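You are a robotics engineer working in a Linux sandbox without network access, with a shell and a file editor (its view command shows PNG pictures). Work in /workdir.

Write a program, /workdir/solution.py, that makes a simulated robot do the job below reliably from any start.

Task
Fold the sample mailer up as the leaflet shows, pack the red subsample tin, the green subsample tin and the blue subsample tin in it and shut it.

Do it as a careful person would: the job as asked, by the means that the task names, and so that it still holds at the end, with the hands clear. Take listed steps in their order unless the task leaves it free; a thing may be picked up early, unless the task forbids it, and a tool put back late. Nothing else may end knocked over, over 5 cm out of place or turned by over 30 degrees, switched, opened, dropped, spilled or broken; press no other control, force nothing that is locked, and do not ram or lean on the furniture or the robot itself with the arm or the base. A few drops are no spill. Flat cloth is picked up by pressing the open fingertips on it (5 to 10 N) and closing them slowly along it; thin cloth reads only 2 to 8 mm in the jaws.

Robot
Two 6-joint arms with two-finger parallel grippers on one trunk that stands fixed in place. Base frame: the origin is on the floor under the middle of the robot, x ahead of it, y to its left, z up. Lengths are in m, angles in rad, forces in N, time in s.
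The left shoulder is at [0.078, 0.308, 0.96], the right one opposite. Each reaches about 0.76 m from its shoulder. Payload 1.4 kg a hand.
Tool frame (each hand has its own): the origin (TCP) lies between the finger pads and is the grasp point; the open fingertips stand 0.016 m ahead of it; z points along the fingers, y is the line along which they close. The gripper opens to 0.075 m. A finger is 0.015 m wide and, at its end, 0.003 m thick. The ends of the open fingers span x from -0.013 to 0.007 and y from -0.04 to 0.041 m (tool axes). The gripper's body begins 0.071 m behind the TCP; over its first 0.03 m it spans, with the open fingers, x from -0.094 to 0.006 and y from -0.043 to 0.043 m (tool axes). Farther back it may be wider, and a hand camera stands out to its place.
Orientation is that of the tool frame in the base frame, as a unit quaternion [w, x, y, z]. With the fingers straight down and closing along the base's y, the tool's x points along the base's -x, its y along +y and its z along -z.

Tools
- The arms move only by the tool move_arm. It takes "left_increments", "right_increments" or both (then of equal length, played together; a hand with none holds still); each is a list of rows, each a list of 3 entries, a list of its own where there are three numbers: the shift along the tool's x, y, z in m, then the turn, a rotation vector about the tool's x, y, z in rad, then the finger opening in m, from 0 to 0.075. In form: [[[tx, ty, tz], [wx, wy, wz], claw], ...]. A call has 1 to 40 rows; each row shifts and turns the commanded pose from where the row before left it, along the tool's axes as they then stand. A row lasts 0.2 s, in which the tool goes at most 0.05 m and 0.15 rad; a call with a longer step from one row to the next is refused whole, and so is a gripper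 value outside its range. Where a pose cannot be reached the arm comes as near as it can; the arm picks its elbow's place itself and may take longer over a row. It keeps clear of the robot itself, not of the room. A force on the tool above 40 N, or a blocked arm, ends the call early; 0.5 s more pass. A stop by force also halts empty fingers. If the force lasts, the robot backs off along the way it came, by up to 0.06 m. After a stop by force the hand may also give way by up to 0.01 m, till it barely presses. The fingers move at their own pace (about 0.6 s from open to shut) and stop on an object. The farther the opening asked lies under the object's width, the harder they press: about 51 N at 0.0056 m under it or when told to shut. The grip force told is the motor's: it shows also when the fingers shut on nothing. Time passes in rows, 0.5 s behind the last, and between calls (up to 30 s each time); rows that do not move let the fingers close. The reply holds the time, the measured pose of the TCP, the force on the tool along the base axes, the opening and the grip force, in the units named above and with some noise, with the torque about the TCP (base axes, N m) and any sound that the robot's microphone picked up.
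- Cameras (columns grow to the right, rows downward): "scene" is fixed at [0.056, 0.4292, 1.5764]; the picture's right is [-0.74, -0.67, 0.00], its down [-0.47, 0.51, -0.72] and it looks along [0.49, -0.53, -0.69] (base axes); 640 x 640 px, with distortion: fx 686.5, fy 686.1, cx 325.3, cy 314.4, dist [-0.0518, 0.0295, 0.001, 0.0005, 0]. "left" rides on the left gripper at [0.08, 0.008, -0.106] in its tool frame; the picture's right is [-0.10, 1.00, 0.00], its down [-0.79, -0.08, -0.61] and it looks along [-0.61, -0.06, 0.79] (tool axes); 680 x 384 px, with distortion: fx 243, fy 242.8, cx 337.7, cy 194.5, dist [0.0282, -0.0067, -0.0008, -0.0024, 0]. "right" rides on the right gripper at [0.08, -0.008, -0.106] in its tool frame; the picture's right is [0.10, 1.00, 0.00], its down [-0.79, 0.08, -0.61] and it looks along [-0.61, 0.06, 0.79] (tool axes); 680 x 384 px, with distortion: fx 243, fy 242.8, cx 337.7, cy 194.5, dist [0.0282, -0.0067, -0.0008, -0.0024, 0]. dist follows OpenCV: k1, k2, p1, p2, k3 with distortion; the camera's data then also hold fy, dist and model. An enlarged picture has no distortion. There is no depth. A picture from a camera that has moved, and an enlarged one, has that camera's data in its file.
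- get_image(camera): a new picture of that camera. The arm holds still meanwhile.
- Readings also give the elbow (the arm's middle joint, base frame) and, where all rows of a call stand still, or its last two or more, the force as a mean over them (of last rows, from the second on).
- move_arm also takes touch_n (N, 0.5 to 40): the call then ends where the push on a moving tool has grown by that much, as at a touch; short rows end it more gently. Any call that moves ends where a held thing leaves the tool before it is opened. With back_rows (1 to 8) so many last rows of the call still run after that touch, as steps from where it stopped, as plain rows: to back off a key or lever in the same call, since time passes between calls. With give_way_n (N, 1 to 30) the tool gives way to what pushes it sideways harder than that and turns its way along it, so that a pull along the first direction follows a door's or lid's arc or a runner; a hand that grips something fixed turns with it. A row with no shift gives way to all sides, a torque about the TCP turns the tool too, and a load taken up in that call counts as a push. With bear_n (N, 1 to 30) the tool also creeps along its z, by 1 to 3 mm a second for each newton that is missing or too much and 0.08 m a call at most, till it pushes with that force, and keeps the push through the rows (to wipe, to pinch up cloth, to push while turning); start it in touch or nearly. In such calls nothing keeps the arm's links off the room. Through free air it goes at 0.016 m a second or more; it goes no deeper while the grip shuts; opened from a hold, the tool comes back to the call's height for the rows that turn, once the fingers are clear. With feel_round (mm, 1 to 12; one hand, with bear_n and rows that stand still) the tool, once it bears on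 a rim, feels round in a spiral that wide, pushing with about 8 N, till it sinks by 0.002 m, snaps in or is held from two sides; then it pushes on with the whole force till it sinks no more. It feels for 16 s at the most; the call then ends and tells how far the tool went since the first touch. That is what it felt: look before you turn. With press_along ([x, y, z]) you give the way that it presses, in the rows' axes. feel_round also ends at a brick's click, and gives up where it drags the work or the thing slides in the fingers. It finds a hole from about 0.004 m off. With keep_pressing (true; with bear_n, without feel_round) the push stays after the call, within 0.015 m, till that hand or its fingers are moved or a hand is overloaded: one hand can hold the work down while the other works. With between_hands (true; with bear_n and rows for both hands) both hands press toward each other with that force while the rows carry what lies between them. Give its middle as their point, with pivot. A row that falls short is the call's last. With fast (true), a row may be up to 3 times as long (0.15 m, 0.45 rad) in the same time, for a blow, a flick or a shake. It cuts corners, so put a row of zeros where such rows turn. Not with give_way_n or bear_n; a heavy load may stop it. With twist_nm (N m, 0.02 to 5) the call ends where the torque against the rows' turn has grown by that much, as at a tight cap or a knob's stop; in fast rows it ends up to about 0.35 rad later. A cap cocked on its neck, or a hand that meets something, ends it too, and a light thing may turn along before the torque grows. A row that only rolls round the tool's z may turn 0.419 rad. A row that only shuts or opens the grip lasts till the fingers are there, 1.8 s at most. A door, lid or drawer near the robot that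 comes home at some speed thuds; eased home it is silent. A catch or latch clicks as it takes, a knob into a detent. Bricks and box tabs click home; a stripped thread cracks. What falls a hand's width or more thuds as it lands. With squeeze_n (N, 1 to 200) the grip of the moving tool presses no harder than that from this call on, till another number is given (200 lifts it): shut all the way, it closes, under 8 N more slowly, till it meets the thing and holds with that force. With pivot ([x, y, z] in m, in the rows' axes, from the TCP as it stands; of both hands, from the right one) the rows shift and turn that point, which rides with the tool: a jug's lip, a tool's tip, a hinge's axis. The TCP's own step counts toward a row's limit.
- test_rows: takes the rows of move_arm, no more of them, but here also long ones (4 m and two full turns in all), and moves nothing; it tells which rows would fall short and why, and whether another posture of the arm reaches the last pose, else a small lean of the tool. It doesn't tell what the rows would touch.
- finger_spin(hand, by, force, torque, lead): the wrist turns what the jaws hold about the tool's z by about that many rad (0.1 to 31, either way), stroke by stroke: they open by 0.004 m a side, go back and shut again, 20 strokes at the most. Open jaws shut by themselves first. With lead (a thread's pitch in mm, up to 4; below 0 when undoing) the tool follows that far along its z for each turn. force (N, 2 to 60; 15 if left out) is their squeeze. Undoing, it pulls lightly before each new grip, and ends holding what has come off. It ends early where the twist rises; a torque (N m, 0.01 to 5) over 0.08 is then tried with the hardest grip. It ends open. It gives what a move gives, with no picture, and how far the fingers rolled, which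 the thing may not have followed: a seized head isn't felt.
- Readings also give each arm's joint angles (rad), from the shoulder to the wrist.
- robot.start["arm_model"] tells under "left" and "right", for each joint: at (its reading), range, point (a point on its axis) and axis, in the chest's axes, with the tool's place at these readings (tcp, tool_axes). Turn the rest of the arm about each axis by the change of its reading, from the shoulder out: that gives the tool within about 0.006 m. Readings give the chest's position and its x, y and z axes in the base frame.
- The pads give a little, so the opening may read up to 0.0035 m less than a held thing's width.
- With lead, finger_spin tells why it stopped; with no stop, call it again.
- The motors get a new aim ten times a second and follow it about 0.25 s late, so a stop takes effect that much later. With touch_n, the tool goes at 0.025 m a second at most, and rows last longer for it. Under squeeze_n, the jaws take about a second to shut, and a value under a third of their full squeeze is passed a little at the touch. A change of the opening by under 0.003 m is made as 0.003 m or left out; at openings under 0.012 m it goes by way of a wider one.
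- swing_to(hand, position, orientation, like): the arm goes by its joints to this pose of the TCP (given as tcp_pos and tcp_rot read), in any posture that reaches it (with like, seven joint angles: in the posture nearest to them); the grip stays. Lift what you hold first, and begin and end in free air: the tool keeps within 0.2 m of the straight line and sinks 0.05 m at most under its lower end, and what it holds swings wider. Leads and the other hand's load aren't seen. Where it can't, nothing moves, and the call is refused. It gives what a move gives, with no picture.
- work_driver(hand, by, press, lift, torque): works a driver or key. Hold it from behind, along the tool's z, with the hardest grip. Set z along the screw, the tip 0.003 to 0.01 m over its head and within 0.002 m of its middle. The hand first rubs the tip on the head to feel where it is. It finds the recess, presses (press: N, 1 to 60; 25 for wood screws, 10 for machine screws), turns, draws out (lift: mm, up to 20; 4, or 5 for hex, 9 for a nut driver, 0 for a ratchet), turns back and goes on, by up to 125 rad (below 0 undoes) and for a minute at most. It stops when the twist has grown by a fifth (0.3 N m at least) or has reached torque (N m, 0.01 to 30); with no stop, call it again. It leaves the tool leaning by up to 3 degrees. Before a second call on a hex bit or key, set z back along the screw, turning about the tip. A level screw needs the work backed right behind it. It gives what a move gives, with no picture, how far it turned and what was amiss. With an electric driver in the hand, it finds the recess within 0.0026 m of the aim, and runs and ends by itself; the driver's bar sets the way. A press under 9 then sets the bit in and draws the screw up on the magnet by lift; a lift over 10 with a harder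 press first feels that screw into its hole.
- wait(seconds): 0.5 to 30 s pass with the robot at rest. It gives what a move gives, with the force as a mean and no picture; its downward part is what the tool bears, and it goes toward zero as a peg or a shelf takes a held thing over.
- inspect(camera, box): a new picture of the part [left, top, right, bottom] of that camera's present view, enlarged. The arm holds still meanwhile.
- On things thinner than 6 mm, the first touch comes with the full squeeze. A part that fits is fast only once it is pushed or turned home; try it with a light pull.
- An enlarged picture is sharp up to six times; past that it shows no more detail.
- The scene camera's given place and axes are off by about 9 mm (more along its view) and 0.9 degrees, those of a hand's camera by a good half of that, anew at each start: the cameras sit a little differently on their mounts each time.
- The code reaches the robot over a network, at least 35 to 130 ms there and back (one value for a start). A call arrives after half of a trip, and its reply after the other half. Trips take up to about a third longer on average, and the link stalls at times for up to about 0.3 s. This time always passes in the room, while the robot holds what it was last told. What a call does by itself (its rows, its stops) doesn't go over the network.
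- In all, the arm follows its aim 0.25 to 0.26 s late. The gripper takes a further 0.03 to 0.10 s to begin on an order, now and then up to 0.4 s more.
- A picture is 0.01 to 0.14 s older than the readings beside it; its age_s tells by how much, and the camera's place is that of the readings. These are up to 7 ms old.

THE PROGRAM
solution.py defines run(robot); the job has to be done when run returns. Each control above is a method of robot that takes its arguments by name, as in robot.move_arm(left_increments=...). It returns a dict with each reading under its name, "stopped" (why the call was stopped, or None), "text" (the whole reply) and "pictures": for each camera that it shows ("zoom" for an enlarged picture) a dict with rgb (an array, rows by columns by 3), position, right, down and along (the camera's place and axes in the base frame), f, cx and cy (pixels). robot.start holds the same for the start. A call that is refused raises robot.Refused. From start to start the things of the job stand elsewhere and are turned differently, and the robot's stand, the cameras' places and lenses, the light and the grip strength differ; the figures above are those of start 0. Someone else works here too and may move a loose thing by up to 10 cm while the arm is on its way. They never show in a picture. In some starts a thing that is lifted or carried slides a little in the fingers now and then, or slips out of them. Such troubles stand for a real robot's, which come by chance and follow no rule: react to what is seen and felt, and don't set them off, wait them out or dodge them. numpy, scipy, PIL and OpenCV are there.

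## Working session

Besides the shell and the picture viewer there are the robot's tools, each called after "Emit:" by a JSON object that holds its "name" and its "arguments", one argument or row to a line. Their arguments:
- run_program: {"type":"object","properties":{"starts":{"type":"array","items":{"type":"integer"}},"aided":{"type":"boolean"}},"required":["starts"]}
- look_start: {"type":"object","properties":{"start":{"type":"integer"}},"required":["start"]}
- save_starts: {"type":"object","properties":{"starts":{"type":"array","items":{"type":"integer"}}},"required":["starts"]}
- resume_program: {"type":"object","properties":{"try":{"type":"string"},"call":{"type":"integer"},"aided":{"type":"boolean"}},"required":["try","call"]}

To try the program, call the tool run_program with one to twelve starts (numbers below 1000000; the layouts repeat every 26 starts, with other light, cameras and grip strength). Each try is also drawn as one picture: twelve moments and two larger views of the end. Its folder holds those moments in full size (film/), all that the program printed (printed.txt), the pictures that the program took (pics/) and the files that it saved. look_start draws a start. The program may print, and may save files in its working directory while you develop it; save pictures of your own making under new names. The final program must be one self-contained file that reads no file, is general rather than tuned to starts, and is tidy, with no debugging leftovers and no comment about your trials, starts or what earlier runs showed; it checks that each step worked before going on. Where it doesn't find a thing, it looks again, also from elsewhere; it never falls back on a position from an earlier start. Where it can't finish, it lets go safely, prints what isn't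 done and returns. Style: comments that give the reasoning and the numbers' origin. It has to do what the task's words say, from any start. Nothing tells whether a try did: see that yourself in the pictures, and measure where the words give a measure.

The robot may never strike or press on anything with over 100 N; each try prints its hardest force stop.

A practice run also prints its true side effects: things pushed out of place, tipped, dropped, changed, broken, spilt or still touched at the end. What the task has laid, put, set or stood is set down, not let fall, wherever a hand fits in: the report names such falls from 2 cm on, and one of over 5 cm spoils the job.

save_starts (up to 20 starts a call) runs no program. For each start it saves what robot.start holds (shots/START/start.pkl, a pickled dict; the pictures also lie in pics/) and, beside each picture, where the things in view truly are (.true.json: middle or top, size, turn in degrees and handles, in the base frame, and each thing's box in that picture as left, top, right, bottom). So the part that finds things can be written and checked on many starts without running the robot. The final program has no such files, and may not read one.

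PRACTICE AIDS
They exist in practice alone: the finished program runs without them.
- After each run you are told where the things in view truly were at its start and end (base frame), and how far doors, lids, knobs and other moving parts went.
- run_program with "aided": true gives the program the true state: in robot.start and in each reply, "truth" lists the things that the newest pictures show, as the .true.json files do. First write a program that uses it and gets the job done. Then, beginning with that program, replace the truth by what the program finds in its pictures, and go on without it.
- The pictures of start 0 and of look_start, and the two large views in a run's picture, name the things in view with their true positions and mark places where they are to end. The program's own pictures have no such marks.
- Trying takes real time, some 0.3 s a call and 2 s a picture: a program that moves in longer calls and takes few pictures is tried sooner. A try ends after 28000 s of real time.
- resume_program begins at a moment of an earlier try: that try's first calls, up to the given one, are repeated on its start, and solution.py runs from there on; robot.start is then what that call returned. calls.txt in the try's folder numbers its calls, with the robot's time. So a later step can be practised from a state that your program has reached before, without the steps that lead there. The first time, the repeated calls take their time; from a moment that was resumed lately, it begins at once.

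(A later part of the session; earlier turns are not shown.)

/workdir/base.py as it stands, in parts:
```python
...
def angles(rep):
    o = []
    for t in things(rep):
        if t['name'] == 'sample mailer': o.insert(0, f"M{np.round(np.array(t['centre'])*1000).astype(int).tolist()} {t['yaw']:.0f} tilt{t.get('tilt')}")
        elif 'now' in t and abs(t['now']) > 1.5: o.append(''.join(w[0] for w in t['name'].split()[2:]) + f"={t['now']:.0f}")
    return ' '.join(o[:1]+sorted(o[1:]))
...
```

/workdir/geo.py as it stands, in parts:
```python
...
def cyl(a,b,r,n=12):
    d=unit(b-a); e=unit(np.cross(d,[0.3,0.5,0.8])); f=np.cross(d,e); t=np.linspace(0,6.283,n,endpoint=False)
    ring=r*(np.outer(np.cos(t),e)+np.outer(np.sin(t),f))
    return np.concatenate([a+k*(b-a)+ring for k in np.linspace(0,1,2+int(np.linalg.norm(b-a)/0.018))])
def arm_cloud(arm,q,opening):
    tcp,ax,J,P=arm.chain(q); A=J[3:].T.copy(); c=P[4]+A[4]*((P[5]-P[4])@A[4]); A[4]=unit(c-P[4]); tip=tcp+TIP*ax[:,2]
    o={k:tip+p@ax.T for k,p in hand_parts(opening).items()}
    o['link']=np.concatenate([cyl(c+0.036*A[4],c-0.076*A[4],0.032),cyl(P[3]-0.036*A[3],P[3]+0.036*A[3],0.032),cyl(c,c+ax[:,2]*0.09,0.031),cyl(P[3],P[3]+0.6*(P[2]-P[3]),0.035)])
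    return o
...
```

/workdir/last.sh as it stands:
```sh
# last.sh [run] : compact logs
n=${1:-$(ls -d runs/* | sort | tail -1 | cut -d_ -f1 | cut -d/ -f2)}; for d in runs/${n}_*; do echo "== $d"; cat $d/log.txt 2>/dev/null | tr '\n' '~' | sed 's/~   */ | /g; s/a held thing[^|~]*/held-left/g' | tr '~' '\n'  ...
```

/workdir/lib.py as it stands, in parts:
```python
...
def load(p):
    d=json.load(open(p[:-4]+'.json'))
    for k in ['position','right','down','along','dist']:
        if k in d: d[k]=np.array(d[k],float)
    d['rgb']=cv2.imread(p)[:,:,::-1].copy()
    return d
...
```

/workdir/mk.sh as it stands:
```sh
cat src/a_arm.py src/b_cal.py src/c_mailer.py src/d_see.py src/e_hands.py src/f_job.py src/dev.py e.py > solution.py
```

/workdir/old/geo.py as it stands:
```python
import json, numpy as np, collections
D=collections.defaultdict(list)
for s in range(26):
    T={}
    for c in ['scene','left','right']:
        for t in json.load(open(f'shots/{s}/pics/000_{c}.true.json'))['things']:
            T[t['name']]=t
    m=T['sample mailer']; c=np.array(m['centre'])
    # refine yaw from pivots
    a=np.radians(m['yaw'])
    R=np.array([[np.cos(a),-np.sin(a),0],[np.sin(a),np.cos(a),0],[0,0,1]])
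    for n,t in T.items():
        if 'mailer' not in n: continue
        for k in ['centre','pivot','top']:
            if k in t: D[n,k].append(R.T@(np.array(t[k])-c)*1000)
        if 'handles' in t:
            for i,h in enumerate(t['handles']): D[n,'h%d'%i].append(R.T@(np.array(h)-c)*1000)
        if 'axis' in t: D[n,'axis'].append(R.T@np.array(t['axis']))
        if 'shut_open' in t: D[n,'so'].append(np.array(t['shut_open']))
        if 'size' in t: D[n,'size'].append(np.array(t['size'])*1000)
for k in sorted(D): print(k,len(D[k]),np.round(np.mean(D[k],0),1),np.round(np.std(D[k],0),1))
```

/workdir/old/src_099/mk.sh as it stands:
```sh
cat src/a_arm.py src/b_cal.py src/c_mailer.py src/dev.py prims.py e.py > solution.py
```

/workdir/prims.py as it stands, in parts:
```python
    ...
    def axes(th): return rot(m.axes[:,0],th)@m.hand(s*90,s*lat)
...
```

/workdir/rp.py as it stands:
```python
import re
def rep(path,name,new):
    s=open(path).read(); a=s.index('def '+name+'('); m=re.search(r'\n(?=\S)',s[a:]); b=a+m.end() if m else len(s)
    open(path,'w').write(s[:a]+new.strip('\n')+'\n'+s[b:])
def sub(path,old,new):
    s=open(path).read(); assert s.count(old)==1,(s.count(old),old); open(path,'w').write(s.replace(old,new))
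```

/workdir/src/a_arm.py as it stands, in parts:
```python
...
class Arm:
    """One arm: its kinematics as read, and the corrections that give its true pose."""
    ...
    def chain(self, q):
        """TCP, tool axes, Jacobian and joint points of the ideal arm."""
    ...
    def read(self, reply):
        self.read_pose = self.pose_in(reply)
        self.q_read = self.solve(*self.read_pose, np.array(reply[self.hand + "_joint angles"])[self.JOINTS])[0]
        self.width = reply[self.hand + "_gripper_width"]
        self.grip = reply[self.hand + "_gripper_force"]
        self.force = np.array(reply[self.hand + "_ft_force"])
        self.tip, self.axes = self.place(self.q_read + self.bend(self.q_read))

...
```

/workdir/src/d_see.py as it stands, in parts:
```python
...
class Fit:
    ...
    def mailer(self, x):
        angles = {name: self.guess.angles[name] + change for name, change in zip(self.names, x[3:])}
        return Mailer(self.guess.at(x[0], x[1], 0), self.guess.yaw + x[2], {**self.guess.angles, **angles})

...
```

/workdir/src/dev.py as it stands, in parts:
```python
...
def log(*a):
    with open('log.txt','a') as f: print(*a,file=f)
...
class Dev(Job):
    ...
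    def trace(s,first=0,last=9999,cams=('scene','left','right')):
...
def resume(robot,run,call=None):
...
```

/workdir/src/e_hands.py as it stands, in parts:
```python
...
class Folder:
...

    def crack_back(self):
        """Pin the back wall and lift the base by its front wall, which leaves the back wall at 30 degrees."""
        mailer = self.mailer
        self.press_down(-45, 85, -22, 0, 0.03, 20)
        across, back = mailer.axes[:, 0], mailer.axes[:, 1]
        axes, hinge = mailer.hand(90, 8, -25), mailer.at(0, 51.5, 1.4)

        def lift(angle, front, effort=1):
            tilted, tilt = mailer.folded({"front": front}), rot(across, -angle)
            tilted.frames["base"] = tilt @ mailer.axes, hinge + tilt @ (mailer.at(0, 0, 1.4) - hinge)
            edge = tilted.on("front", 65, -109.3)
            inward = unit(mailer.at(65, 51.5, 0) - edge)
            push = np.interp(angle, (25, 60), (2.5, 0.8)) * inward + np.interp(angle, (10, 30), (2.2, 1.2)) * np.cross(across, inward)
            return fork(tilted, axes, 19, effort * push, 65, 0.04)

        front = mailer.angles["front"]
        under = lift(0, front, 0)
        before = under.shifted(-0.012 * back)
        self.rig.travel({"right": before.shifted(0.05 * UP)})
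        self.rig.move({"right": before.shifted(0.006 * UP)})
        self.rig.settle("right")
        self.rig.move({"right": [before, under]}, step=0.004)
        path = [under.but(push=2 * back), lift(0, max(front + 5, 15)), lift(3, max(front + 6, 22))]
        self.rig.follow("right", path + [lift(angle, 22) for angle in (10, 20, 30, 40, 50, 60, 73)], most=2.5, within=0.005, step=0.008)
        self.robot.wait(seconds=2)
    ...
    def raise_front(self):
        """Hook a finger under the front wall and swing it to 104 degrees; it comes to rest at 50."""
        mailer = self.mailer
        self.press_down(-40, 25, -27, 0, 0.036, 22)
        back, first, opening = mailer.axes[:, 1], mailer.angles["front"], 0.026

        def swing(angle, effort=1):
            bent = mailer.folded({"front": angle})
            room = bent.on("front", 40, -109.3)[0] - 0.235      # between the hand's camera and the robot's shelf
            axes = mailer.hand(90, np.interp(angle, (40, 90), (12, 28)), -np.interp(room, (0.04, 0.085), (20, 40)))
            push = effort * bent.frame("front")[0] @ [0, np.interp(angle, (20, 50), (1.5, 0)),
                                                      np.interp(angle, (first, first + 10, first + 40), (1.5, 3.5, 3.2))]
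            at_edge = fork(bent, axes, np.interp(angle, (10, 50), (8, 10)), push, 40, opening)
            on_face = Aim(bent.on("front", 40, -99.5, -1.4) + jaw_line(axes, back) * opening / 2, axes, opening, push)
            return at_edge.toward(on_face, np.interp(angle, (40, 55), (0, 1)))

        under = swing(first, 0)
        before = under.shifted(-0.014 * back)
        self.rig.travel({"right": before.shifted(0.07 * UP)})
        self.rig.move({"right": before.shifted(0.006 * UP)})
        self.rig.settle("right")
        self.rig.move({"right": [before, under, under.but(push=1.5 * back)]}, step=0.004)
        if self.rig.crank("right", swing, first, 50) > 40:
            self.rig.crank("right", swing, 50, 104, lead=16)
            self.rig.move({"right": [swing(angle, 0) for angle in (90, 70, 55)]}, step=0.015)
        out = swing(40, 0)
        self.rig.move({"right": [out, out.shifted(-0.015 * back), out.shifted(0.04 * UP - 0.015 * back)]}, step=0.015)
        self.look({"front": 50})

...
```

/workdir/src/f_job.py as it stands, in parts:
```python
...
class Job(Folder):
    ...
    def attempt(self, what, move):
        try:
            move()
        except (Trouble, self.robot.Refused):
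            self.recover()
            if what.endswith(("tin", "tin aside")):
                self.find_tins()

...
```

View /workdir/v/leaf.png

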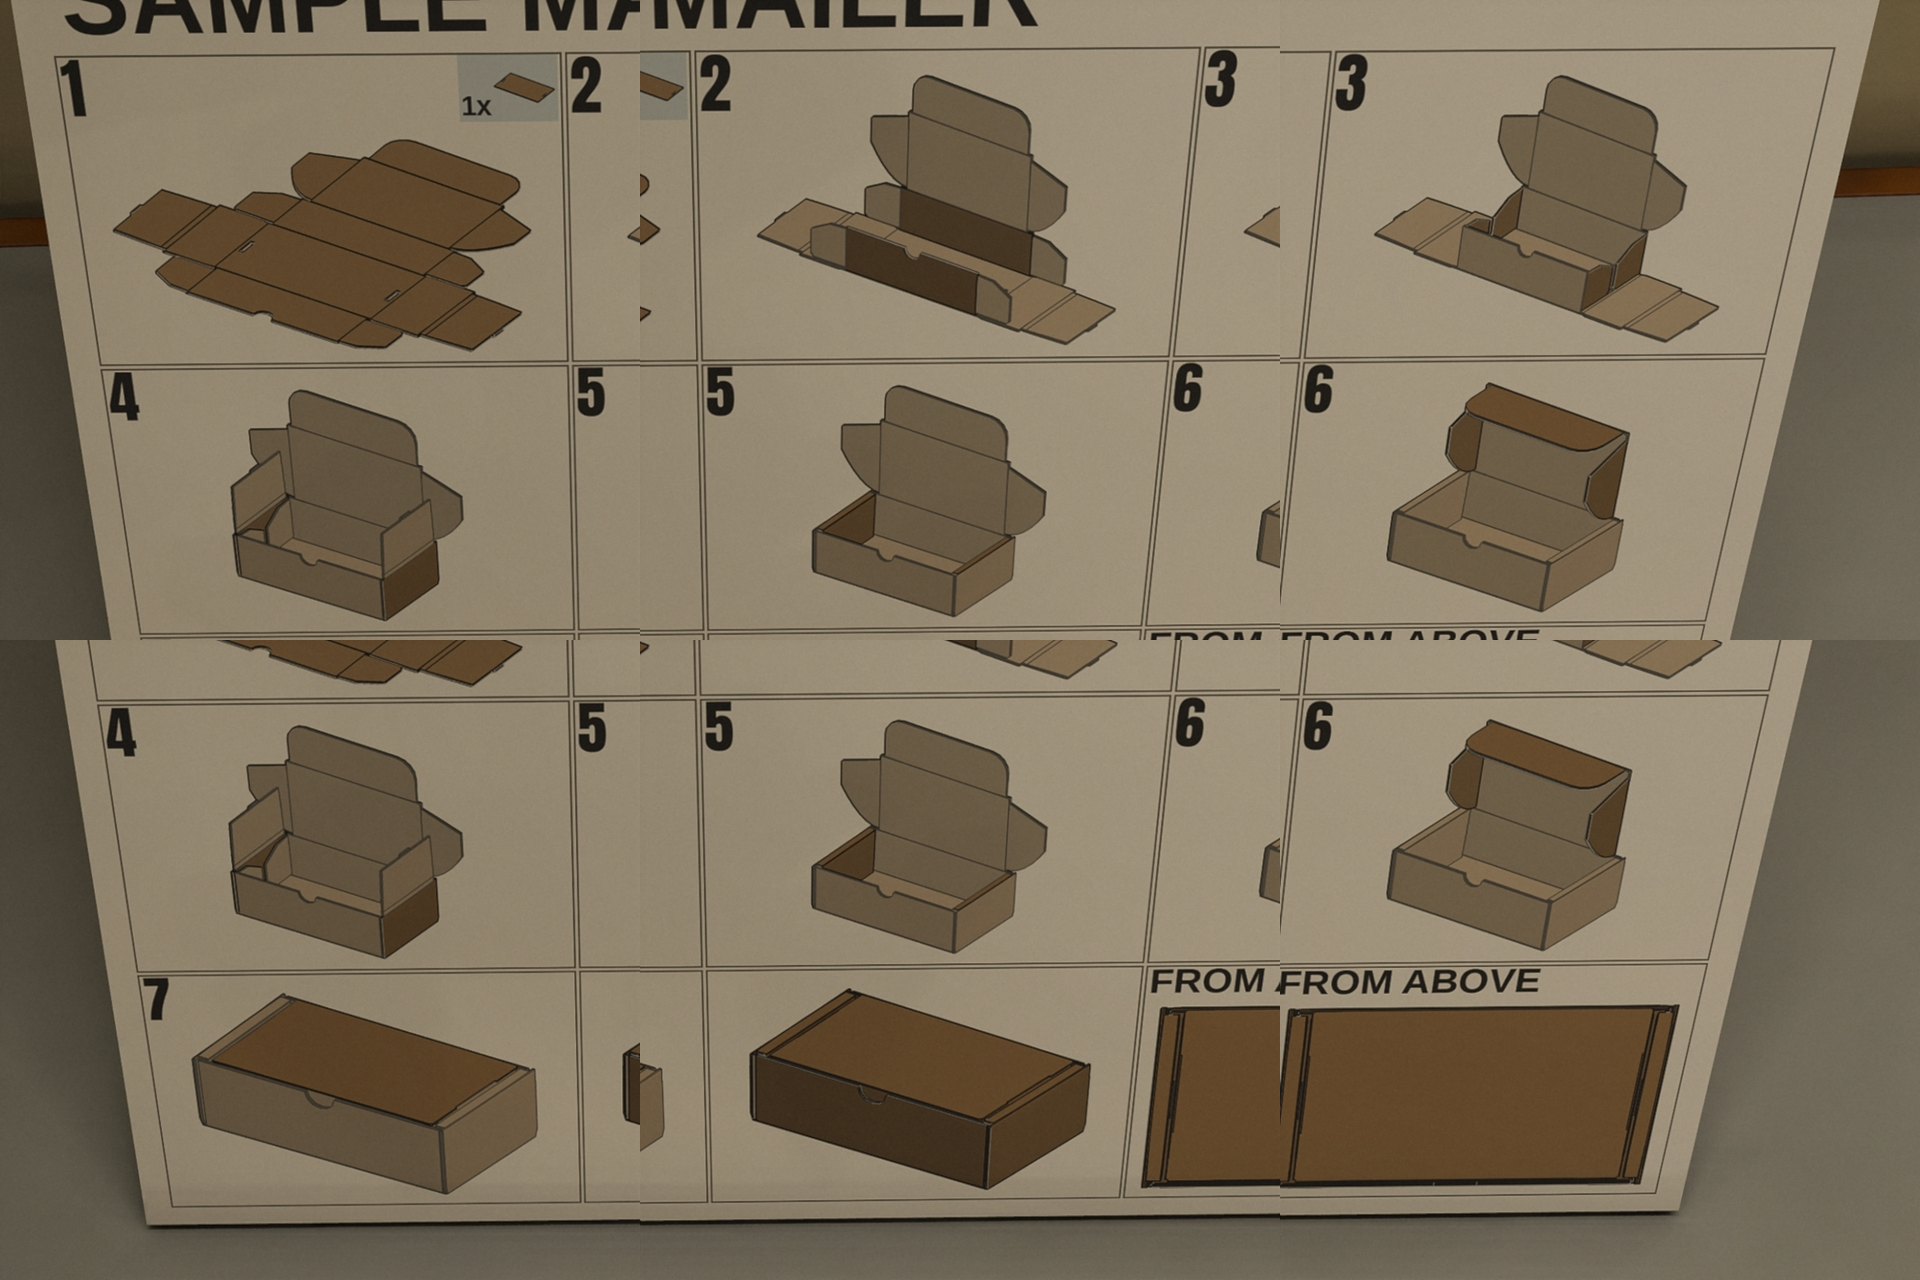

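```bash
cd /workdir && python3 - <<'E'
import pickle,numpy as np
np.set_printoptions(precision=3,suppress=True,linewidth=150)
for r,cs in (('128_start37',(444,445,446,447)),('125_start43',(541,542,567,568)),('123_start52',(722,723,724,725,726,727))):
    M=pickle.load(open(f'/workdir/runs/{r}/moves.pkl','rb'))
    for m in M:
        if m['call'] in cs: print(r,m['call'],m['h'],m['by'],np.round(m['at']*1000),np.round(m['tip']*1000),np.round(m['F']),np.round(m.get('q',0),2))
E
sed -n 1,200p mock.py | cut -c1-260 | head -90
```

```text
128_start37 444 left ['roll_side', 'latch'] [411.  56. 785.] [-2. -5.  5.] [-3.  5. 11.] [0.75 0.79 1.48 0.78 2.06 0.67]
128_start37 445 left ['roll_side', 'latch'] [411.  57. 785.] [-2. -5.  5.] [-4.  7. 11.] [0.77 0.86 1.38 0.89 2.13 0.73]
128_start37 446 left ['<lambda>', 'roll_side'] [411.  56. 785.] [-1. -2.  1.] [ 3. -5. -2.] [0.74 0.77 1.5  0.75 2.05 0.66]
128_start37 447 left ['<lambda>', 'roll_side'] [400. 136. 847.] [-0. -3. -1.] [ 4. -3. -1.] [0.46 0.31 1.96 0.51 1.7  0.33]
125_start43 541 left ['roll_side', 'latch'] [409.  54. 785.] [ 3. -1.  0.] [-2.  7. 10.] [0.76 0.81 1.43 0.79 2.05 0.76]
125_start43 542 left ['roll_side', 'latch'] [408.  54. 785.] [ 3. -1.  0.] [-4.  8. 10.] [0.78 0.89 1.31 0.92 2.11 0.82]
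125_start43 567 left ['roll_side', 'latch'] [407.  54. 785.] [ 2. -1.  2.] [-3.  8. 10.] [0.78 0.89 1.31 0.92 2.11 0.82]
125_start43 568 left ['<lambda>', 'roll_side'] [408.  53. 785.] [-1.  0. -4.] [ 5. -4. -1.] [0.75 0.79 1.45 0.77 2.04 0.75]
123_start52 722 left ['recover', 'back_off'] [498. 146. 830.] [-6.  3. -9.] [ 4. -0. -3.] [-0.02  0.77  1.72  0.2   0.55  0.47]
123_start52 723 right ['recover', 'back_off'] [357. -27. 790.] [  3.  -6. -10.] [ 3.  1. -5.] [ 1.09  0.7   2.51 -1.06  2.27 -0.87]
123_start52 724 left ['recover', 'back_off'] [489. 176. 848.] [-7.  3. -8.] [ 1. -2. -4.] [-0.09  0.73  1.7   0.37  0.52  0.34]
123_start52 726 left ['stand_back', 'travel'] [376. 225. 925.] [-1.  3. 12.] [7. 0. 2.] [0.11 0.23 1.72 1.04 1.4  0.27]
123_start52 726 right ['stand_back', 'travel'] [ 376. -285.  925.] [-3.  3.  4.] [-0.  1. -3.] [-0.08  0.3   1.64  1.18  1.39  0.12]
"""python3 mock.py starts [opts]: v verbose, c clearances, f full calibration aims, x=..,y=..,w=.. home"""
import sys,pickle,json,os,copy,traceback
src=open('solution.py').read(); geo=open('geo.py').read(); os.makedirs('/tmp/mock',exist_ok=True); os.chdir('/tmp/mock'); G={}; exec(compile(src,'solution.py','exec'),G); exec(geo,G)
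import numpy as np
from scipy.spatial.transform import Rotation as Rot
from scipy.spatial import cKDTree
opt=dict((a.split('=')+[1])[:2] for a in sys.argv[2:])
G['log']=lambda *a:None
class Mock:
    class Refused(Exception): pass
    def __init__(s,n):
        s.start=pickle.load(open(f'/workdir/shots/{n}/start.pkl','rb')); s.verbose='v' in opt; s.full='f' in opt
        s.start['truth']=json.load(open(f'/workdir/shots/{n}/pics/000_scene.true.json'))['things']; s.start['pictures']['zoom']=s.start['pictures']['left']
        s.K={h:G['Arm'](s.start,h) for h in ('left','right')}; s.q={h:s.K[h].zero.copy() for h in s.K}; s.qc=copy.deepcopy(s.q)
        s.cmd={h:(np.array(s.start[h+'_tcp_pos']),s.K[h].read_pose[1]) for h in s.K}; s.rep=dict(s.start); s.n=0; s.t=0; s.rows=0
    def move_arm(s,**kw):
        s.n+=1; s.rep=dict(s.rep); name=[f.name for f in traceback.extract_stack()]
        for h in s.K:
            rows=kw.get(h+'_increments')
            if not rows: continue
            p,R=s.cmd[h]
            for t,w,g in rows:
                assert np.linalg.norm(t)<=0.05 and np.linalg.norm(w)<=0.15
                p=p+R@t; R=R@Rot.from_rotvec(w).as_matrix()
            s.q[h]=job.arms[h].q.copy()
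            s.cmd[h]=(p,R); a,A=s.K[h].chain(s.q[h])[:2]
            s.rep[h+'_tcp_pos']=a.tolist(); s.rep[h+'_tcp_rot']=Rot.from_matrix(A).as_quat()[[3,0,1,2]].tolist(); s.rep[h+'_gripper_width']=0.041 if ('pick_tin' in name or 'carry' in name) and g==0 else g
            s.rep[h+'_joint angles']=np.insert(s.q[h],2,0).tolist(); n=len(rows)
        s.rep['heard']='click' if any(f.f_code.co_name=='latch' and f.f_locals.get('lean')==24 for f,_ in traceback.walk_stack(None)) else None
        s.t+=n*0.2+0.6; s.rep['time']=s.t; s.rows+=n
        return s.rep
    def noisy(s,j,g,expected):
        if 'n' not in opt or j.stage<2: return g
        r=np.random.default_rng([int(opt['n']),s.n,j.layout]); h=j.flat_home if j.stage<4 else j.home; k=1 if j.holder else 1.6
        if j.stage<4 and j.holder and not expected: return g
        a={n:g.angles[n]+r.uniform(-5,5) for n in expected if not any(n.startswith(x) and 'wing' not in n for x in j.latched)}
        if j.stage in(4,5) and 'back' not in expected: a['back']=r.uniform(68,92)
        if j.stage in(9,) and 'lid' not in expected: a['lid']=r.uniform(-24,-12)
        return G['Mailer'](h.at(*(k*r.uniform(-11,11,2)),0),h.yaw+k*r.uniform(-1,1)*(7 if j.stage<4 else 3),{**g.angles,**a})
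    def wait(s,seconds): s.t+=seconds; return s.rep
    def inspect(s,camera,box): return dict(pictures={'zoom':s.start['pictures'][camera]},truth=s.start['truth'])
    def get_image(s,camera): return dict(pictures={camera:s.start['pictures'][camera]},truth=s.start['truth'])
found={}; LOW=[]; last={}
def note(key,val,txt):
    if key not in found or val<found[key][0]: found[key]=(val,txt)
_cf=G['Arm'].command_for; _fold=G['Mailer'].folded; _init=G['Aim'].__init__
def command_for(arm,aim):
    r=_cf(arm,aim); st=[f.name for f in traceback.extract_stack()]; fn=[n for n in st[st.index('attempt')+2:] if n not in('move','_logged','command_for','<lambda>','<dictcomp>')] if 'attempt' in st else ['?']
    where=st[st.index('attempt')+2][:10]+'>'+'/'.join(fn[-2:])+':'+arm.hand[0]
    if arm.leant>1: note((where,'lean'),-arm.leant,f'{arm.leant:.0f}')
    if 'c' in opt and job.mailer is not None:
        C=G['arm_cloud'](arm,arm.q+arm.bend(arm.q),aim.opening); al=np.concatenate(list(C.values())); last[arm.hand]=al[::2]
        if al[:,1].max()>0.42: note((where,'ymax'),-al[:,1].max(),f'{al[:,1].max():.3f}')
        sh=np.linalg.norm(np.maximum(0,np.c_[al[:,0]-0.165,al[:,2]-0.855,0.78-al[:,2]]),axis=1).min()*1000
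        if sh<20: note((where,'shelf'),sh,f'{sh:.0f}')
        if job.stage>=2 and job.stage!=9: LOW.append(job.home.flat('base',al[al[:,2]<0.74+0.026]))
        if len(last)==2:
            d=cKDTree(last['left']).query(last['right'],distance_upper_bound=0.04)[0].min()*1000
            if d<30: note((where,'LR'),d,f'{d:.0f}')
        if 'pack' in st and 'travel' not in fn:
            for n in G['PANELS']:
                d=G['pdist'](job.mailer,n,al)
                if d<10 and n!='base': note((where,n),d,f'{d:.0f}')
        if 'travel' in fn:
            m=TRUE.get('m') or job.mailer
            for n in G['PANELS']:
                d=G['pdist'](m,n,al)
                if d<10: note((where,n),d,f'{d:.0f}')
            z=(al[:,2].min()-0.74)*1000
            if z<26: note((where,'table'),z,f'{z:.0f}')
    return r
G['Arm'].command_for=command_for; TRUE={}
_look=G['Folder'].look
def look(s,expected=(),stay=()):
    TRUE['m']=s.mailer.folded(dict(expected)); r=_look(s,expected,stay); TRUE.clear(); return r
G['Folder'].look=look
_survey=G['Job'].survey
def survey(s):
    _survey(s); h=s.home
    s.home=G['Mailer']([float(opt.get('x',h.centre[0])),float(opt.get('y',h.centre[1])),0.74],float(opt.get('w',h.yaw)))
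    if 'x' in opt or 'y' in opt or 'w' in opt: s.flat_home=s.home
G['Job'].survey=survey
for n in (range(26) if sys.argv[1]=='all' else sys.argv[1].split(',')):
    m=Mock(int(n)); job=G['begin'](m); found.clear()
    try: job.go(int(opt.get('last',99))); print(n,'ok calls',job.robot.n,'time',round(m.t),'rows',m.rows,'pics',job.robot.pics)
    except G['Trouble'] as e: print(n,job.what,':',e,[f.name for f in traceback.extract_tb(e.__traceback__)][5:])
    by={}
    for (w,k),(v,t) in found.items(): by.setdefault(w,[]).append(f'{k} {t}')
    for w,l in by.items(): print('   ',w,', '.join(l))
if LOW: pickle.dump(np.concatenate(LOW),open('/tmp/low.pkl','wb'))
```

```bash
cd /workdir && cat > /tmp/t.py <<'E'
import pickle
exec(''.join(open(f'/workdir/src/{n}.py').read() for n in ('a_arm','b_cal','c_mailer'))); exec(open('/workdir/geo.py').read())
from scipy.spatial import cKDTree
np.set_printoptions(precision=3,suppress=True,linewidth=150)
st=pickle.load(open('/workdir/shots/11/start.pkl','rb')); A=Arm(st,'left'); B=Arm(st,'right')
print(A.low,A.high)
for r,c in (('128_start37',444),('128_start37',445),('125_start43',541),('125_start43',542)):
    M=pickle.load(open(f'/workdir/runs/{r}/moves.pkl','rb'))
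    l=[m for m in M if m['call']==c and m['h']=='left'][0]; rr=[m for m in M if m['call']<c and m['h']=='right' and 'q' in m][-1]
    q=l['q']+l['err']; L=arm_cloud(A,q,0.01); R=arm_cloud(B,rr['q']+rr['err'],0); P=A.chain(q)[3]
    fore=cyl(P[3],P[2],0.035)
    print(r,c,'err',l['err'],'elbow',P[2],'wrist',P[3],P[4],P[5]); print('   to right',{k:round(cKDTree(v).query(fore)[0].min()*1000) for k,v in R.items()},'own',{k:round(cKDTree(v).query(fore)[0].min()*1000) for k,v in L.items() if k!='link'})
import glob
for d in sorted(glob.glob('/workdir/runs/12[358]_*')):
    M=pickle.load(open(d+'/moves.pkl','rb')); print(d[-11:],[(m['h'][0],round(m['q'][4]+m['err'][4],2)) for m in M if m['by'][-1]=='latch' and np.linalg.norm(m.get('push',0))>1])
E
python3 /tmp/t.py
```

```text
[-2.583 -1.536  0.035 -1.536  0.035 -2.059] [3.019 2.059 3.054 1.536 3.107 2.059]
128_start37 444 err [ 0.002 -0.003 -0.023  0.023 -0.031 -0.033] elbow [0.211 0.16  1.147] wrist [0.379 0.004 1.041] [ 0.413 -0.027  0.971] [0.397 0.009 0.936]
   to right {'tip': 207, 'fing': 145, 'body': 114, 'cam': 192, 'link': 96} own {'tip': 196, 'fing': 163, 'body': 118, 'cam': 90}
128_start37 445 err [-0.    -0.012 -0.011  0.011 -0.035 -0.03 ] elbow [0.216 0.149 1.136] wrist [ 0.383 -0.012  1.037] [ 0.413 -0.041  0.964] [ 0.397 -0.001  0.932]
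   to right {'tip': 197, 'fing': 135, 'body': 103, 'cam': 177, 'link': 80} own {'tip': 194, 'fing': 160, 'body': 115, 'cam': 89}
125_start43 541 err [-0.007  0.009 -0.021  0.005 -0.016 -0.032] elbow [0.216 0.155 1.14 ] wrist [ 0.385 -0.002  1.037] [ 0.42  -0.034  0.968] [0.404 0.001 0.932]
   to right {'tip': 206, 'fing': 144, 'body': 113, 'cam': 189, 'link': 100} own {'tip': 197, 'fing': 163, 'body': 118, 'cam': 91}
125_start43 542 err [-0.009  0.001 -0.01  -0.006 -0.022 -0.036] elbow [0.222 0.144 1.126] wrist [ 0.391 -0.019  1.032] [ 0.421 -0.048  0.959] [ 0.406 -0.008  0.927]
   to right {'tip': 196, 'fing': 133, 'body': 100, 'cam': 174, 'link': 85} own {'tip': 194, 'fing': 160, 'body': 114, 'cam': 90}
123_start52 [('l', np.float64(1.96)), ('r', np.float64(1.97))]
123_start53 [('l', np.float64(1.96)), ('r', np.float64(2.0))]
123_start56 [('l', np.float64(1.96)), ('l', np.float64(2.04)), ('l', np.float64(2.1)), ('r', np.float64(1.99))]
123_start61 [('l', np.float64(1.97)), ('l', np.float64(2.05)), ('l', np.float64(2.11)), ('r', np.float64(2.01))]
123_start65 [('l', np.float64(1.98)), ('r', np.float64(1.97)), ('r', np.float64(2.04)), ('r', np.float64(2.1))]
123_start69 []
125_start43 [('l', np.float64(1.96)), ('l', np.float64(2.03)), ('l', np.float64(2.09)), ('l', np.float64(1.96)), ('l', np.float64(2.04)), ('l', np.float64(2.09)), ('l', np.float64(1.96)), ('l', np.float64(2.03)), ('l', np.float64(2.09)), ('l', np.float64(1.96)), ('l', np.float64(2.04)), ('l', np.float64(2.09)), ('l', np.float64(1.97)), ('l', np.float64(2.04)), ('l', np.float64(2.09))]
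125_start54 [('l', np.float64(1.99)), ('r', np.float64(1.99)), ('r', np.float64(2.07)), ('r', np.float64(2.12)), ('r', np.float64(2.0))]
125_start55 [('l', np.float64(1.97)), ('r', np.float64(1.99)), ('r', np.float64(2.04)), ('r', np.float64(2.11))]
125_start58 [('l', np.float64(1.93)), ('r', np.float64(1.99))]
125_start59 [('l', np.float64(1.97)), ('r', np.float64(1.98))]
125_start62 [('l', np.float64(1.96)), ('l', np.float64(2.03)), ('r', np.float64(1.99))]
125_start64 [('l', np.float64(1.94)), ('r', np.float64(1.95))]
125_start72 [('l', np.float64(1.99)), ('r', np.float64(2.01))]
128_start31 [('l', np.float64(1.96)), ('l', np.float64(2.03)), ('r', np.float64(2.04))]
128_start34 [('l', np.float64(2.0)), ('r', np.float64(2.01))]
128_start37 [('l', np.float64(1.97)), ('l', np.float64(2.03)), ('l', np.float64(2.09)), ('l', np.float64(1.96)), ('l', np.float64(2.04)), ('l', np.float64(2.11)), ('r', np.float64(2.0))]
128_start40 [('l', np.float64(1.99)), ('r', np.float64(1.99))]
128_start41 [('l', np.float64(2.01)), ('r', np.float64(2.01))]
128_start44 [('l', np.float64(1.97)), ('r', np.float64(2.0)), ('r', np.float64(2.06)), ('r', np.float64(2.13))]
128_start45 [('l', np.float64(1.96)), ('l', np.float64(2.04)), ('l', np.float64(2.11)), ('r', np.float64(1.99)), ('r', np.float64(2.06)), ('r', np.float64(2.12))]
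128_start47 [('l', np.float64(1.98)), ('r', np.float64(1.98))]
128_start48 [('l', np.float64(1.97)), ('r', np.float64(2.03))]
128_start49 [('l', np.float64(1.96)), ('r', np.float64(1.96)), ('r', np.float64(2.04)), ('r', np.float64(2.1))]
```

```bash
cd /workdir && cat > /tmp/t.py <<'E'
import pickle,numpy as np,sys
np.set_printoptions(precision=3,suppress=True,linewidth=150)
for r,a,b in (('128_start44',254,300),('128_start37',139,205),('128_start48',164,220)):
    M=pickle.load(open(f'/workdir/runs/{r}/moves.pkl','rb')); print(r); n=0
    for m in M:
        if a<m['call']<b and m['h']=='right':
            if m['by'][-1]=='travel': n=0; print(); continue
            n+=1
            if n<8: print(m['call'],m['by'][-1][:4],np.round(m['tip']*1000).astype(int),'z%.0f'%((m['at'][2]-.74)*1000),end='; ')
    print(); print(open(f'/workdir/runs/{r}/log.txt').read().split('calibrate the arms')[1][:520].replace('\n',' '))
E
python3 /tmp/t.py
```

```text
128_start44

256 rais [ 0 -2 -1] z19; 258 sett [ 0  1 -1] z19; 259 rais [-2  6  0] z13; 260 cran [10  3 13] z23; 261 cran [9 4 8] z45; 262 cran [ 2 -3  0] z53; 263 cran [-1 -2 -4] z57; 

272 rais [-1 -1 -1] z16; 274 sett [-2 -2 -2] z16; 275 rais [-14  -2  -2] z10; 276 cran [ 9  1 10] z20; 277 cran [8 3 5] z41; 278 cran [ 2 -1  1] z53; 279 cran [-1 -2 -2] z57; 

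288 rais [-1 -2 -1] z16; 289 sett [ 0  0 -1] z16; 290 rais [-2  5 -1] z10; 291 cran [-4  3 -1] z20; 292 cran [15  4 16] z28; 293 cran [ 6 -2  2] z53; 294 cran [-1 -4 -2] z58; 

    cal [-6. -3.] -0.4 16 / 16 miss 1.4    tins(5) r[ 1 -1] g[ 2 -1] b[-1 -2] 173 crease the left side flap    185 M-3,-0,-0 liw=12    185 crease the right side flap    197 M-1,-0,-0 riw=12    197 crease the front wall    209 M-1,-2,-0 fw=4    209 crease the back wall    254 M3,-0,2 fw=12 bw=31    254 raise the front wall    270 M2,-0,2 fw=9    270 raise the front wall    286 M2,1,3 fw=9    286 raise the front wall    300 M2,1,3 fw=9    300 raise the front wall    320 M2,2,4 fw=53    320 raise the back wall    327 
128_start37

146 crac [ 0 -1 -1] z15; 148 sett [1 0 0] z15; 149 crac [1 3 1] z9; 150 foll [1 3 1] z9; 151 foll [-5  1  1] z9; 152 foll [-6 -2 -3] z21; 153 foll [-6 -3 -3] z21; 

188 crac [ 0 -2  0] z15; 190 sett [2 0 0] z15; 191 crac [1 3 1] z9; 192 foll [7 5 3] z9; 193 foll [9 5 4] z9; 194 foll [10  4  5] z9; 195 foll [10  8  8] z9; 
    cal [-3.  0.] 0.1 16 / 16 miss 1.4    tins(5) r[1 1] g[-2  0] b[-1  3] 103 crease the left side flap    115 M-3,6,-2 liw=12    115 crease the right side flap    127 M-1,6,-2 riw=12    127 crease the front wall    139 M-1,5,-2 fw=5    139 crease the back wall    181 M4,-2,2 fw=8 bw=6    181 crease the back wall    224 M5,-2,3 fw=8 bw=34    224 raise the front wall    243 M6,1,4 fw=52    243 raise the back wall    250 M6,1,4        272 M4,-8,5 bw=135 rlw=-16       286 M3,2,5 bw=94 rbe=-40 rlw=-3 lbe=-39    286 fo
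128_start48

171 crac [1 0 0] z15; 171 sett [1 0 0] z15; 172 crac [-9  0  0] z9; 173 foll [1 6 1] z9; 174 foll [1 6 0] z9; 175 foll [1 6 0] z9; 176 foll [-4  4  0] z9; 

204 crac [ 0 -2  0] z15; 205 sett [0 1 0] z15; 206 crac [-10   1   0] z9; 207 foll [-10   1  -1] z9; 208 foll [8 7 5] z9; 209 foll [11  7  5] z9; 210 foll [10  6  6] z9; 
    cal [ 6. -1.] -0.0 16 / 16 miss 1.3    tins(5) r[2 0] g[2 0] b[0 0] 121 slide the blank within reach    128 M1,0,-0     128 crease the left side flap    140 M-2,1,-0 liw=12    140 crease the right side flap    152 M1,0,-0 riw=11    152 crease the front wall    164 M1,-2,-1 fw=6    164 crease the back wall    197 M7,-21,7 fw=10 bw=0    197 crease the back wall    239 M8,-21,8 fw=13 bw=33    239 raise the front wall    257 M9,-18,9 fw=49    257 raise the back wall    264 M9,-17,9        284 M10,-24,9 bw=136 rlw=-
```

```bash
cd /workdir && cat > e.py <<'E'
def run(robot):
    job=resume(robot,'128_start44',254)
    job.trace(1,9,('left','right')).attempt('x',job.raise_front)
E
sh mk.sh
```

```text
(no output)
```

Emit:
{"name": "resume_program", "arguments": {
  "try": "128_start44",
  "call": 254,
  "aided": true
}}

```text
start 44: the program ran to its end; ended at 438 s after 34 calls; force stops 0; side effects: mailer is still touched; picture: runs/129_start44/film.png
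truly, at the start (base frame, m): sample mailer middle [0.488, -0.065, 0.741], turned 98.0 degrees; subsample tin middle [0.449, 0.197, 0.749], turned -142.0 degrees; sample mailer inside top [0.484, -0.066, 0.743], turned 98.0 degrees; subsample tin middle [0.431, 0.301, 0.749], turned -116.0 degrees; subsample tin middle [0.348, -0.286, 0.749], turned 64.0 degrees; sample mailer right lid wing middle [0.316, 0.016, 0.741], turned to 0.0 degrees (shut 90.0, open 0.0); sample mailer right back ear middle [0.394, 0.036, 0.741], turned to 0.0 degrees (shut 90.0, open 0.0); sample mailer left lid wing middle [0.343, -0.189, 0.741], turned to 0.0 degrees (shut 90.0, open 0.0); sample mailer lid middle [0.33, -0.086, 0.741], turned to -0.0 degrees (shut 90.0, open 0.0); sample mailer tuck flap middle [0.255, -0.096, 0.741], turned to -0.0 degrees (shut 90.0, open 0.0); sample mailer right inner wall middle [0.463, 0.12, 0.741], turned to 0.0 degrees (shut 90.0, open 0.0); sample mailer right wall top middle [0.467, 0.088, 0.741], turned to -0.0 degrees (shut 90.0, open 0.0); sample mailer back wall middle [0.408, -0.076, 0.741], turned to -0.0 degrees (shut 90.0, open 0.0); sample mailer left back ear middle [0.424, -0.187, 0.741], turned to 0.0 degrees (shut 90.0, open 0.0); sample mailer right outer wall middle [0.471, 0.056, 0.741], turned to -0.0 degrees (shut 90.0, open 0.0); sample mailer left outer wall middle [0.504, -0.186, 0.741], turned to -0.0 degrees (shut 90.0, open 0.0)
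truly, at the end (base frame, m): sample mailer middle [0.428, -0.029, 0.741], turned -94.0 degrees; subsample tin middle [0.532, 0.325, 0.749], turned -123.0 degrees; sample mailer inside top [0.432, -0.029, 0.743], turned -94.0 degrees; subsample tin middle [0.421, 0.322, 0.749], turned -113.0 degrees; subsample tin middle [0.384, -0.38, 0.749], turned 54.0 degrees; sample mailer back wall middle [0.504, -0.034, 0.757], turned to 31.1 degrees (shut 90.0, open 0.0); sample mailer left outer wall middle [0.435, 0.093, 0.742], turned to 0.8 degrees (shut 90.0, open 0.0); sample mailer left back ear middle [0.51, 0.078, 0.756], turned to 0.2 degrees (shut 90.0, open 0.0); sample mailer left wall top middle [0.437, 0.125, 0.742], turned to -0.8 degrees (shut 90.0, open 0.0); sample mailer front wall middle [0.348, -0.024, 0.743], turned to 3.9 degrees (shut 90.0, open 0.0); sample mailer left front ear middle [0.356, 0.088, 0.743], turned to 0.2 degrees (shut 90.0, open 0.0); sample mailer lid middle [0.571, -0.038, 0.797], turned to 0.2 degrees (shut 90.0, open 0.0); sample mailer left lid wing middle [0.578, 0.065, 0.798], turned to 0.4 degrees (shut 90.0, open 0.0); sample mailer left inner wall middle [0.439, 0.156, 0.749], turned to 13.3 degrees (shut 90.0, open 0.0); sample mailer right back ear middle [0.496, -0.146, 0.756], turned to 0.6 degrees (shut 90.0, open 0.0); sample mailer right outer wall middle [0.42, -0.151, 0.742], turned to 0.8 degrees (shut 90.0, open 0.0)
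truly, parts that move: sample mailer right lid wing turns from 90 (shut) to 0 (open) degrees: 0 at the start, 0 to 0.2 on the way, 0.2 at the end; sample mailer right back ear turns from 90 (shut) to 0 (open) degrees: 0 at the start, 0 to 0.6 on the way, 0.6 at the end; sample mailer left lid wing turns from 90 (shut) to 0 (open) degrees: 0 at the start, -0.1 to 0.4 on the way, 0.4 at the end; sample mailer lid turns from 90 (shut) to 0 (open) degrees: -0 at the start, -0 to 0.4 on the way, 0.2 at the end; sample mailer tuck flap turns from 90 (shut) to 0 (open) degrees: -0 at the start, -0 to 0.1 on the way, -0 at the end; sample mailer right inner wall turns from 90 (shut) to 0 (open) degrees: 0 at the start, 0 to 37.9 on the way, 13 at the end; sample mailer right wall top turns from 90 (shut) to 0 (open) degrees: -0 at the start, -0.5 to 2.9 on the way, -0.5 at the end; sample mailer back wall turns from 90 (shut) to 0 (open) degrees: -0 at the start, -0.1 to 75.4 on the way, 31.1 at the end
```

```bash
cd /workdir && sh last.sh; ls runs/129_start44/pics | tr '\n' ' ' | cut -c1-900; cat pc.py
```

```text
== runs/129_start44
254 x
#1 Ltrave r[ 1 0 -3] M-1,2,0 fw=6 lfe=0 liw=13
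#2 Lraise r[ 2 0 -1] M-2,2,0 row=1
#3 Lraise r[-6 -2 1] M-2,2,0 fw=3
#4 Lcrank r[-4 12 13] M-2,2,0 
#5 Lcrank r[-4 6 5] M-2,2,0 
#6 Lcrank r[2 2 0] M-2,2,0 
#7 Lcrank r[ 3 -1 -4] M-2,2,0 
#8 Lcrank r[-2 0 -1] M-2,2,0 
#9 Lcrank r[-3 1 2] M-2,2,0  | 288 M3,0,2 fw=9   
294_zoom.json 294_zoom.png 297_left.json 297_left.png 298_right.json 298_right.png 300_left.json 300_left.png 301_right.json 301_right.png 305_left.json 305_left.png 306_right.json 306_right.png 308_left.json 308_left.png 309_right.json 309_right.png 311_left.json 311_left.png 312_right.json 312_right.png 314_left.json 314_left.png 315_right.json 315_right.png 317_left.json 317_left.png 318_right.json 318_right.png 320_left.json 320_left.png 321_right.json 321_right.png 323_left.json 323_left.png 324_right.json 324_right.png 328_zoom.json 328_zoom.png 329_zoom.json 329_zoom.png 
"""python3 pc.py run_start call,call,.. [width] [cols]: the pictures taken at these calls"""
import sys,glob
from PIL import Image,ImageDraw
d=glob.glob('runs/'+sys.argv[1]+'*')[0]; W=int(sys.argv[3]) if len(sys.argv)>3 else 440; C=int(sys.argv[4]) if len(sys.argv)>4 else 3
calls=[int(l.split()[0]) for l in open(d+'/calls.txt') if l.split()[-1] in('inspect','get_image')]
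fs=sorted((f for f in glob.glob(d+'/pics/*.png') if not f.split('/')[-1].startswith('000_')),key=lambda p:int(p.split('/')[-1].split('_')[0]))
by=dict(zip(calls[::-1],fs[::-1])); want=[min(by,key=lambda c:abs(c-int(x))) for x in sys.argv[2].split(',')]; H=W*384//680
M=Image.new('RGB',(W*min(C,len(want)),H*-(-len(want)//C)))
for i,c in enumerate(want):
    im=Image.open(by[c]).convert('RGB'); im.thumbnail((W,H),Image.LANCZOS); im=im.point(lambda v:int(255*(v/255)**0.8)); ImageDraw.Draw(im).text((4,4),str(c),fill=(255,255,0)); M.paste(im,(i%C*W,i//C*H))
M.save('v/m.png')
```

```bash
cd /workdir && python3 - <<'E'
from rp import sub
sub('src/e_hands.py','''        back, first, opening = mailer.axes[:, 1], mailer.angles["front"], 0.026
''','''        back, first, opening = mailer.axes[:, 1], self.low_front(), 0.026
''')
sub('src/e_hands.py','''        front = mailer.angles["front"]
        under = lift(0, front, 0)''','''        front = self.low_front()
        under = lift(0, front, 0)''')
sub('src/e_hands.py','''    def crack_back(self):''','''    def low_front(self):
        """The front wall's angle for a finger that is to get under it. Small ones are seen up to 6 degrees too large."""
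        return max(self.mailer.angles["front"] - 6, 5)

    def crack_back(self):''')
E
sh mk.sh
```

```text
(no output)
```

Emit:
{"name": "resume_program", "arguments": {
  "try": "128_start44",
  "call": 254,
  "aided": true
}}

```text
start 44: the program ran to its end; ended at 441 s after 36 calls; force stops 0; side effects: mailer is still touched; picture: runs/130_start44/film.png
truly, at the start (base frame, m): sample mailer middle [0.488, -0.065, 0.741], turned 98.0 degrees; subsample tin middle [0.449, 0.197, 0.749], turned -142.0 degrees; sample mailer inside top [0.484, -0.066, 0.743], turned 98.0 degrees; subsample tin middle [0.431, 0.301, 0.749], turned -116.0 degrees; subsample tin middle [0.348, -0.286, 0.749], turned 64.0 degrees; sample mailer right lid wing middle [0.316, 0.016, 0.741], turned to 0.0 degrees (shut 90.0, open 0.0); sample mailer right back ear middle [0.394, 0.036, 0.741], turned to 0.0 degrees (shut 90.0, open 0.0); sample mailer left lid wing middle [0.343, -0.189, 0.741], turned to 0.0 degrees (shut 90.0, open 0.0); sample mailer lid middle [0.33, -0.086, 0.741], turned to -0.0 degrees (shut 90.0, open 0.0); sample mailer tuck flap middle [0.255, -0.096, 0.741], turned to -0.0 degrees (shut 90.0, open 0.0); sample mailer right inner wall middle [0.463, 0.12, 0.741], turned to 0.0 degrees (shut 90.0, open 0.0); sample mailer right wall top middle [0.467, 0.088, 0.741], turned to -0.0 degrees (shut 90.0, open 0.0); sample mailer back wall middle [0.408, -0.076, 0.741], turned to -0.0 degrees (shut 90.0, open 0.0); sample mailer left back ear middle [0.424, -0.187, 0.741], turned to 0.0 degrees (shut 90.0, open 0.0); sample mailer right outer wall middle [0.471, 0.056, 0.741], turned to -0.0 degrees (shut 90.0, open 0.0);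 sample mailer left outer wall middle [0.504, -0.186, 0.741], turned to -0.0 degrees (shut 90.0, open 0.0)
truly, at the end (base frame, m): sample mailer middle [0.429, -0.03, 0.741], turned -93.0 degrees; subsample tin middle [0.532, 0.325, 0.749], turned -123.0 degrees; sample mailer inside top [0.433, -0.03, 0.743], turned -93.0 degrees; subsample tin middle [0.421, 0.322, 0.749], turned -113.0 degrees; subsample tin middle [0.384, -0.38, 0.749], turned 54.0 degrees; sample mailer back wall middle [0.506, -0.033, 0.757], turned to 31.1 degrees (shut 90.0, open 0.0); sample mailer left outer wall middle [0.435, 0.093, 0.742], turned to 0.8 degrees (shut 90.0, open 0.0); sample mailer left back ear middle [0.51, 0.079, 0.756], turned to 0.2 degrees (shut 90.0, open 0.0); sample mailer front wall middle [0.361, -0.027, 0.764], turned to 52.9 degrees (shut 90.0, open 0.0); sample mailer left wall top middle [0.437, 0.125, 0.742], turned to -0.8 degrees (shut 90.0, open 0.0); sample mailer left front ear middle [0.367, 0.086, 0.764], turned to 0.2 degrees (shut 90.0, open 0.0); sample mailer lid middle [0.573, -0.037, 0.797], turned to 0.2 degrees (shut 90.0, open 0.0); sample mailer left lid wing middle [0.578, 0.066, 0.798], turned to 0.4 degrees (shut 90.0, open 0.0); sample mailer left inner wall middle [0.438, 0.156, 0.749], turned to 13.3 degrees (shut 90.0, open 0.0); sample mailer right back ear middle [0.499, -0.146, 0.756], turned to 0.6 degrees (shut 90.0, open 0.0); sample mailer right outer wall middle [0.424, -0.152, 0.742], turned to 0.8 degrees (shut 90.0, open 0.0)
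truly, parts that move: sample mailer right lid wing turns from 90 (shut) to 0 (open) degrees: 0 at the start, 0 to 0 on the way, 0 at the end; sample mailer right back ear turns from 90 (shut) to 0 (open) degrees: 0 at the start, 0 to 0.6 on the way, 0.6 at the end; sample mailer left lid wing turns from 90 (shut) to 0 (open) degrees: 0 at the start, 0 to 0.4 on the way, 0.4 at the end; sample mailer lid turns from 90 (shut) to 0 (open) degrees: -0 at the start, -0 to 0.2 on the way, 0.2 at the end; sample mailer tuck flap turns from 90 (shut) to 0 (open) degrees: -0 at the start, -0 to -0 on the way, -0 at the end; sample mailer right inner wall turns from 90 (shut) to 0 (open) degrees: 0 at the start, 0 to 0 on the way, 0 at the end; sample mailer right wall top turns from 90 (shut) to 0 (open) degrees: -0 at the start, -0.5 to -0 on the way, -0.5 at the end; sample mailer back wall turns from 90 (shut) to 0 (open) degrees: -0 at the start, -0 to 31.1 on the way, 31.1 at the end
```

```bash
cd /workdir && sh last.sh; python3 - <<'E'
import pickle,glob,numpy as np
for d in sorted(glob.glob('/workdir/runs/12[358]_*')):
    D=pickle.load(open(d+'/data.pkl','rb')); L=open(d+'/log.txt').read().split('\n'); o=[]
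    for x in D:
        if x['kind']=='look' and x['what'] in('crease the front wall','crease the back wall','raise the front wall'):
            l=[s for s in L if s.startswith(f"   {x['call']} M")]; est=[w for w in l[0].split() if w.startswith('fw=')] if l else []
            o.append(f"{x['what'][0]}{x['what'].split()[2][0]}:{x['truth'][2]['front']:.0f}{'' if 'front' in x['seen'] else '?'}/{est[0][3:] if est else ''}")
    print(d[-11:],*o)
E
```

```text
== runs/130_start44
254 x
#1 Ltrave r[ 1 0 -1] M-1,2,0 fw=6 lfe=0 liw=13 row=1
#2 Lraise r[ 2 0 -1] M-2,2,0 
#3 Lraise r[-5 0 1] M-2,2,0 
#4 Lcrank r[-4 -2 0] M-2,2,0 fw=14
#5 Lcrank r[-2 -3 -2] M-2,2,0 fw=22
#6 Lcrank r[-1 -5 -5] M-1,2,0 fw=25
#7 Lcrank r[-1 -4 -3] M-1,3,1 fw=32
#8 Lcrank r[-1 2 6] M-1,3,1 fw=50
#9 Lcrank r[0 5 5] M-1,3,1 fw=71 | 290 M3,1,3 fw=53   
123_start52 cf:8/7 cb:10/11 rf:51/51
123_start53 cf:7/7 cb:8/9 rf:50/51
123_start56 cf:7/6 cb:8/16 cb:9/8 rf:52/51
123_start61 cf:6/6 cb:8/8 rf:52/53
123_start65 cf:7?/7 cb:10/12 rf:48/50
123_start69
125_start43 cf:7/6 cb:9/9 rf:50/51
125_start54 cf:7/6 cb:9/9 rf:51/51
125_start55 cf:0/1 cf:7/6 cb:9/9 rf:51/51
125_start58 cf:7/7 cb:8/8 rf:50/50
125_start59 cf:6/6 cb:8/8 rf:48/48
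125_start62 cf:8/7 cb:10/13 rf:51/51
125_start64 cf:7/6 cb:8/8 rf:51/51
125_start72 cf:7/7 cb:9/9 rf:50/50
128_start31 cf:6/6 cb:8/9 rf:51/52
128_start34 cf:6/5 cb:8/10 rf:50/51
128_start37 cf:6/5 cb:8/8 cb:8/8 rf:52/52
128_start40 cf:8/8 cb:9/10 rf:49/49
128_start41 cf:6/6 cb:8/10 rf:49/50
128_start44 cf:4/4 cb:6/12 rf:4/9 rf:4/9 rf:6/9 rf:53/53
128_start45 cf:4/4 cf:5/ cb:5/ cb:6/10 rf:50/50
128_start47 cf:7/6 cb:9/11 rf:52/52
128_start48 cf:7/6 cb:9/10 cb:9/13 rf:49/49
128_start49 cf:8/7 cb:9/8 rf:51/51
```

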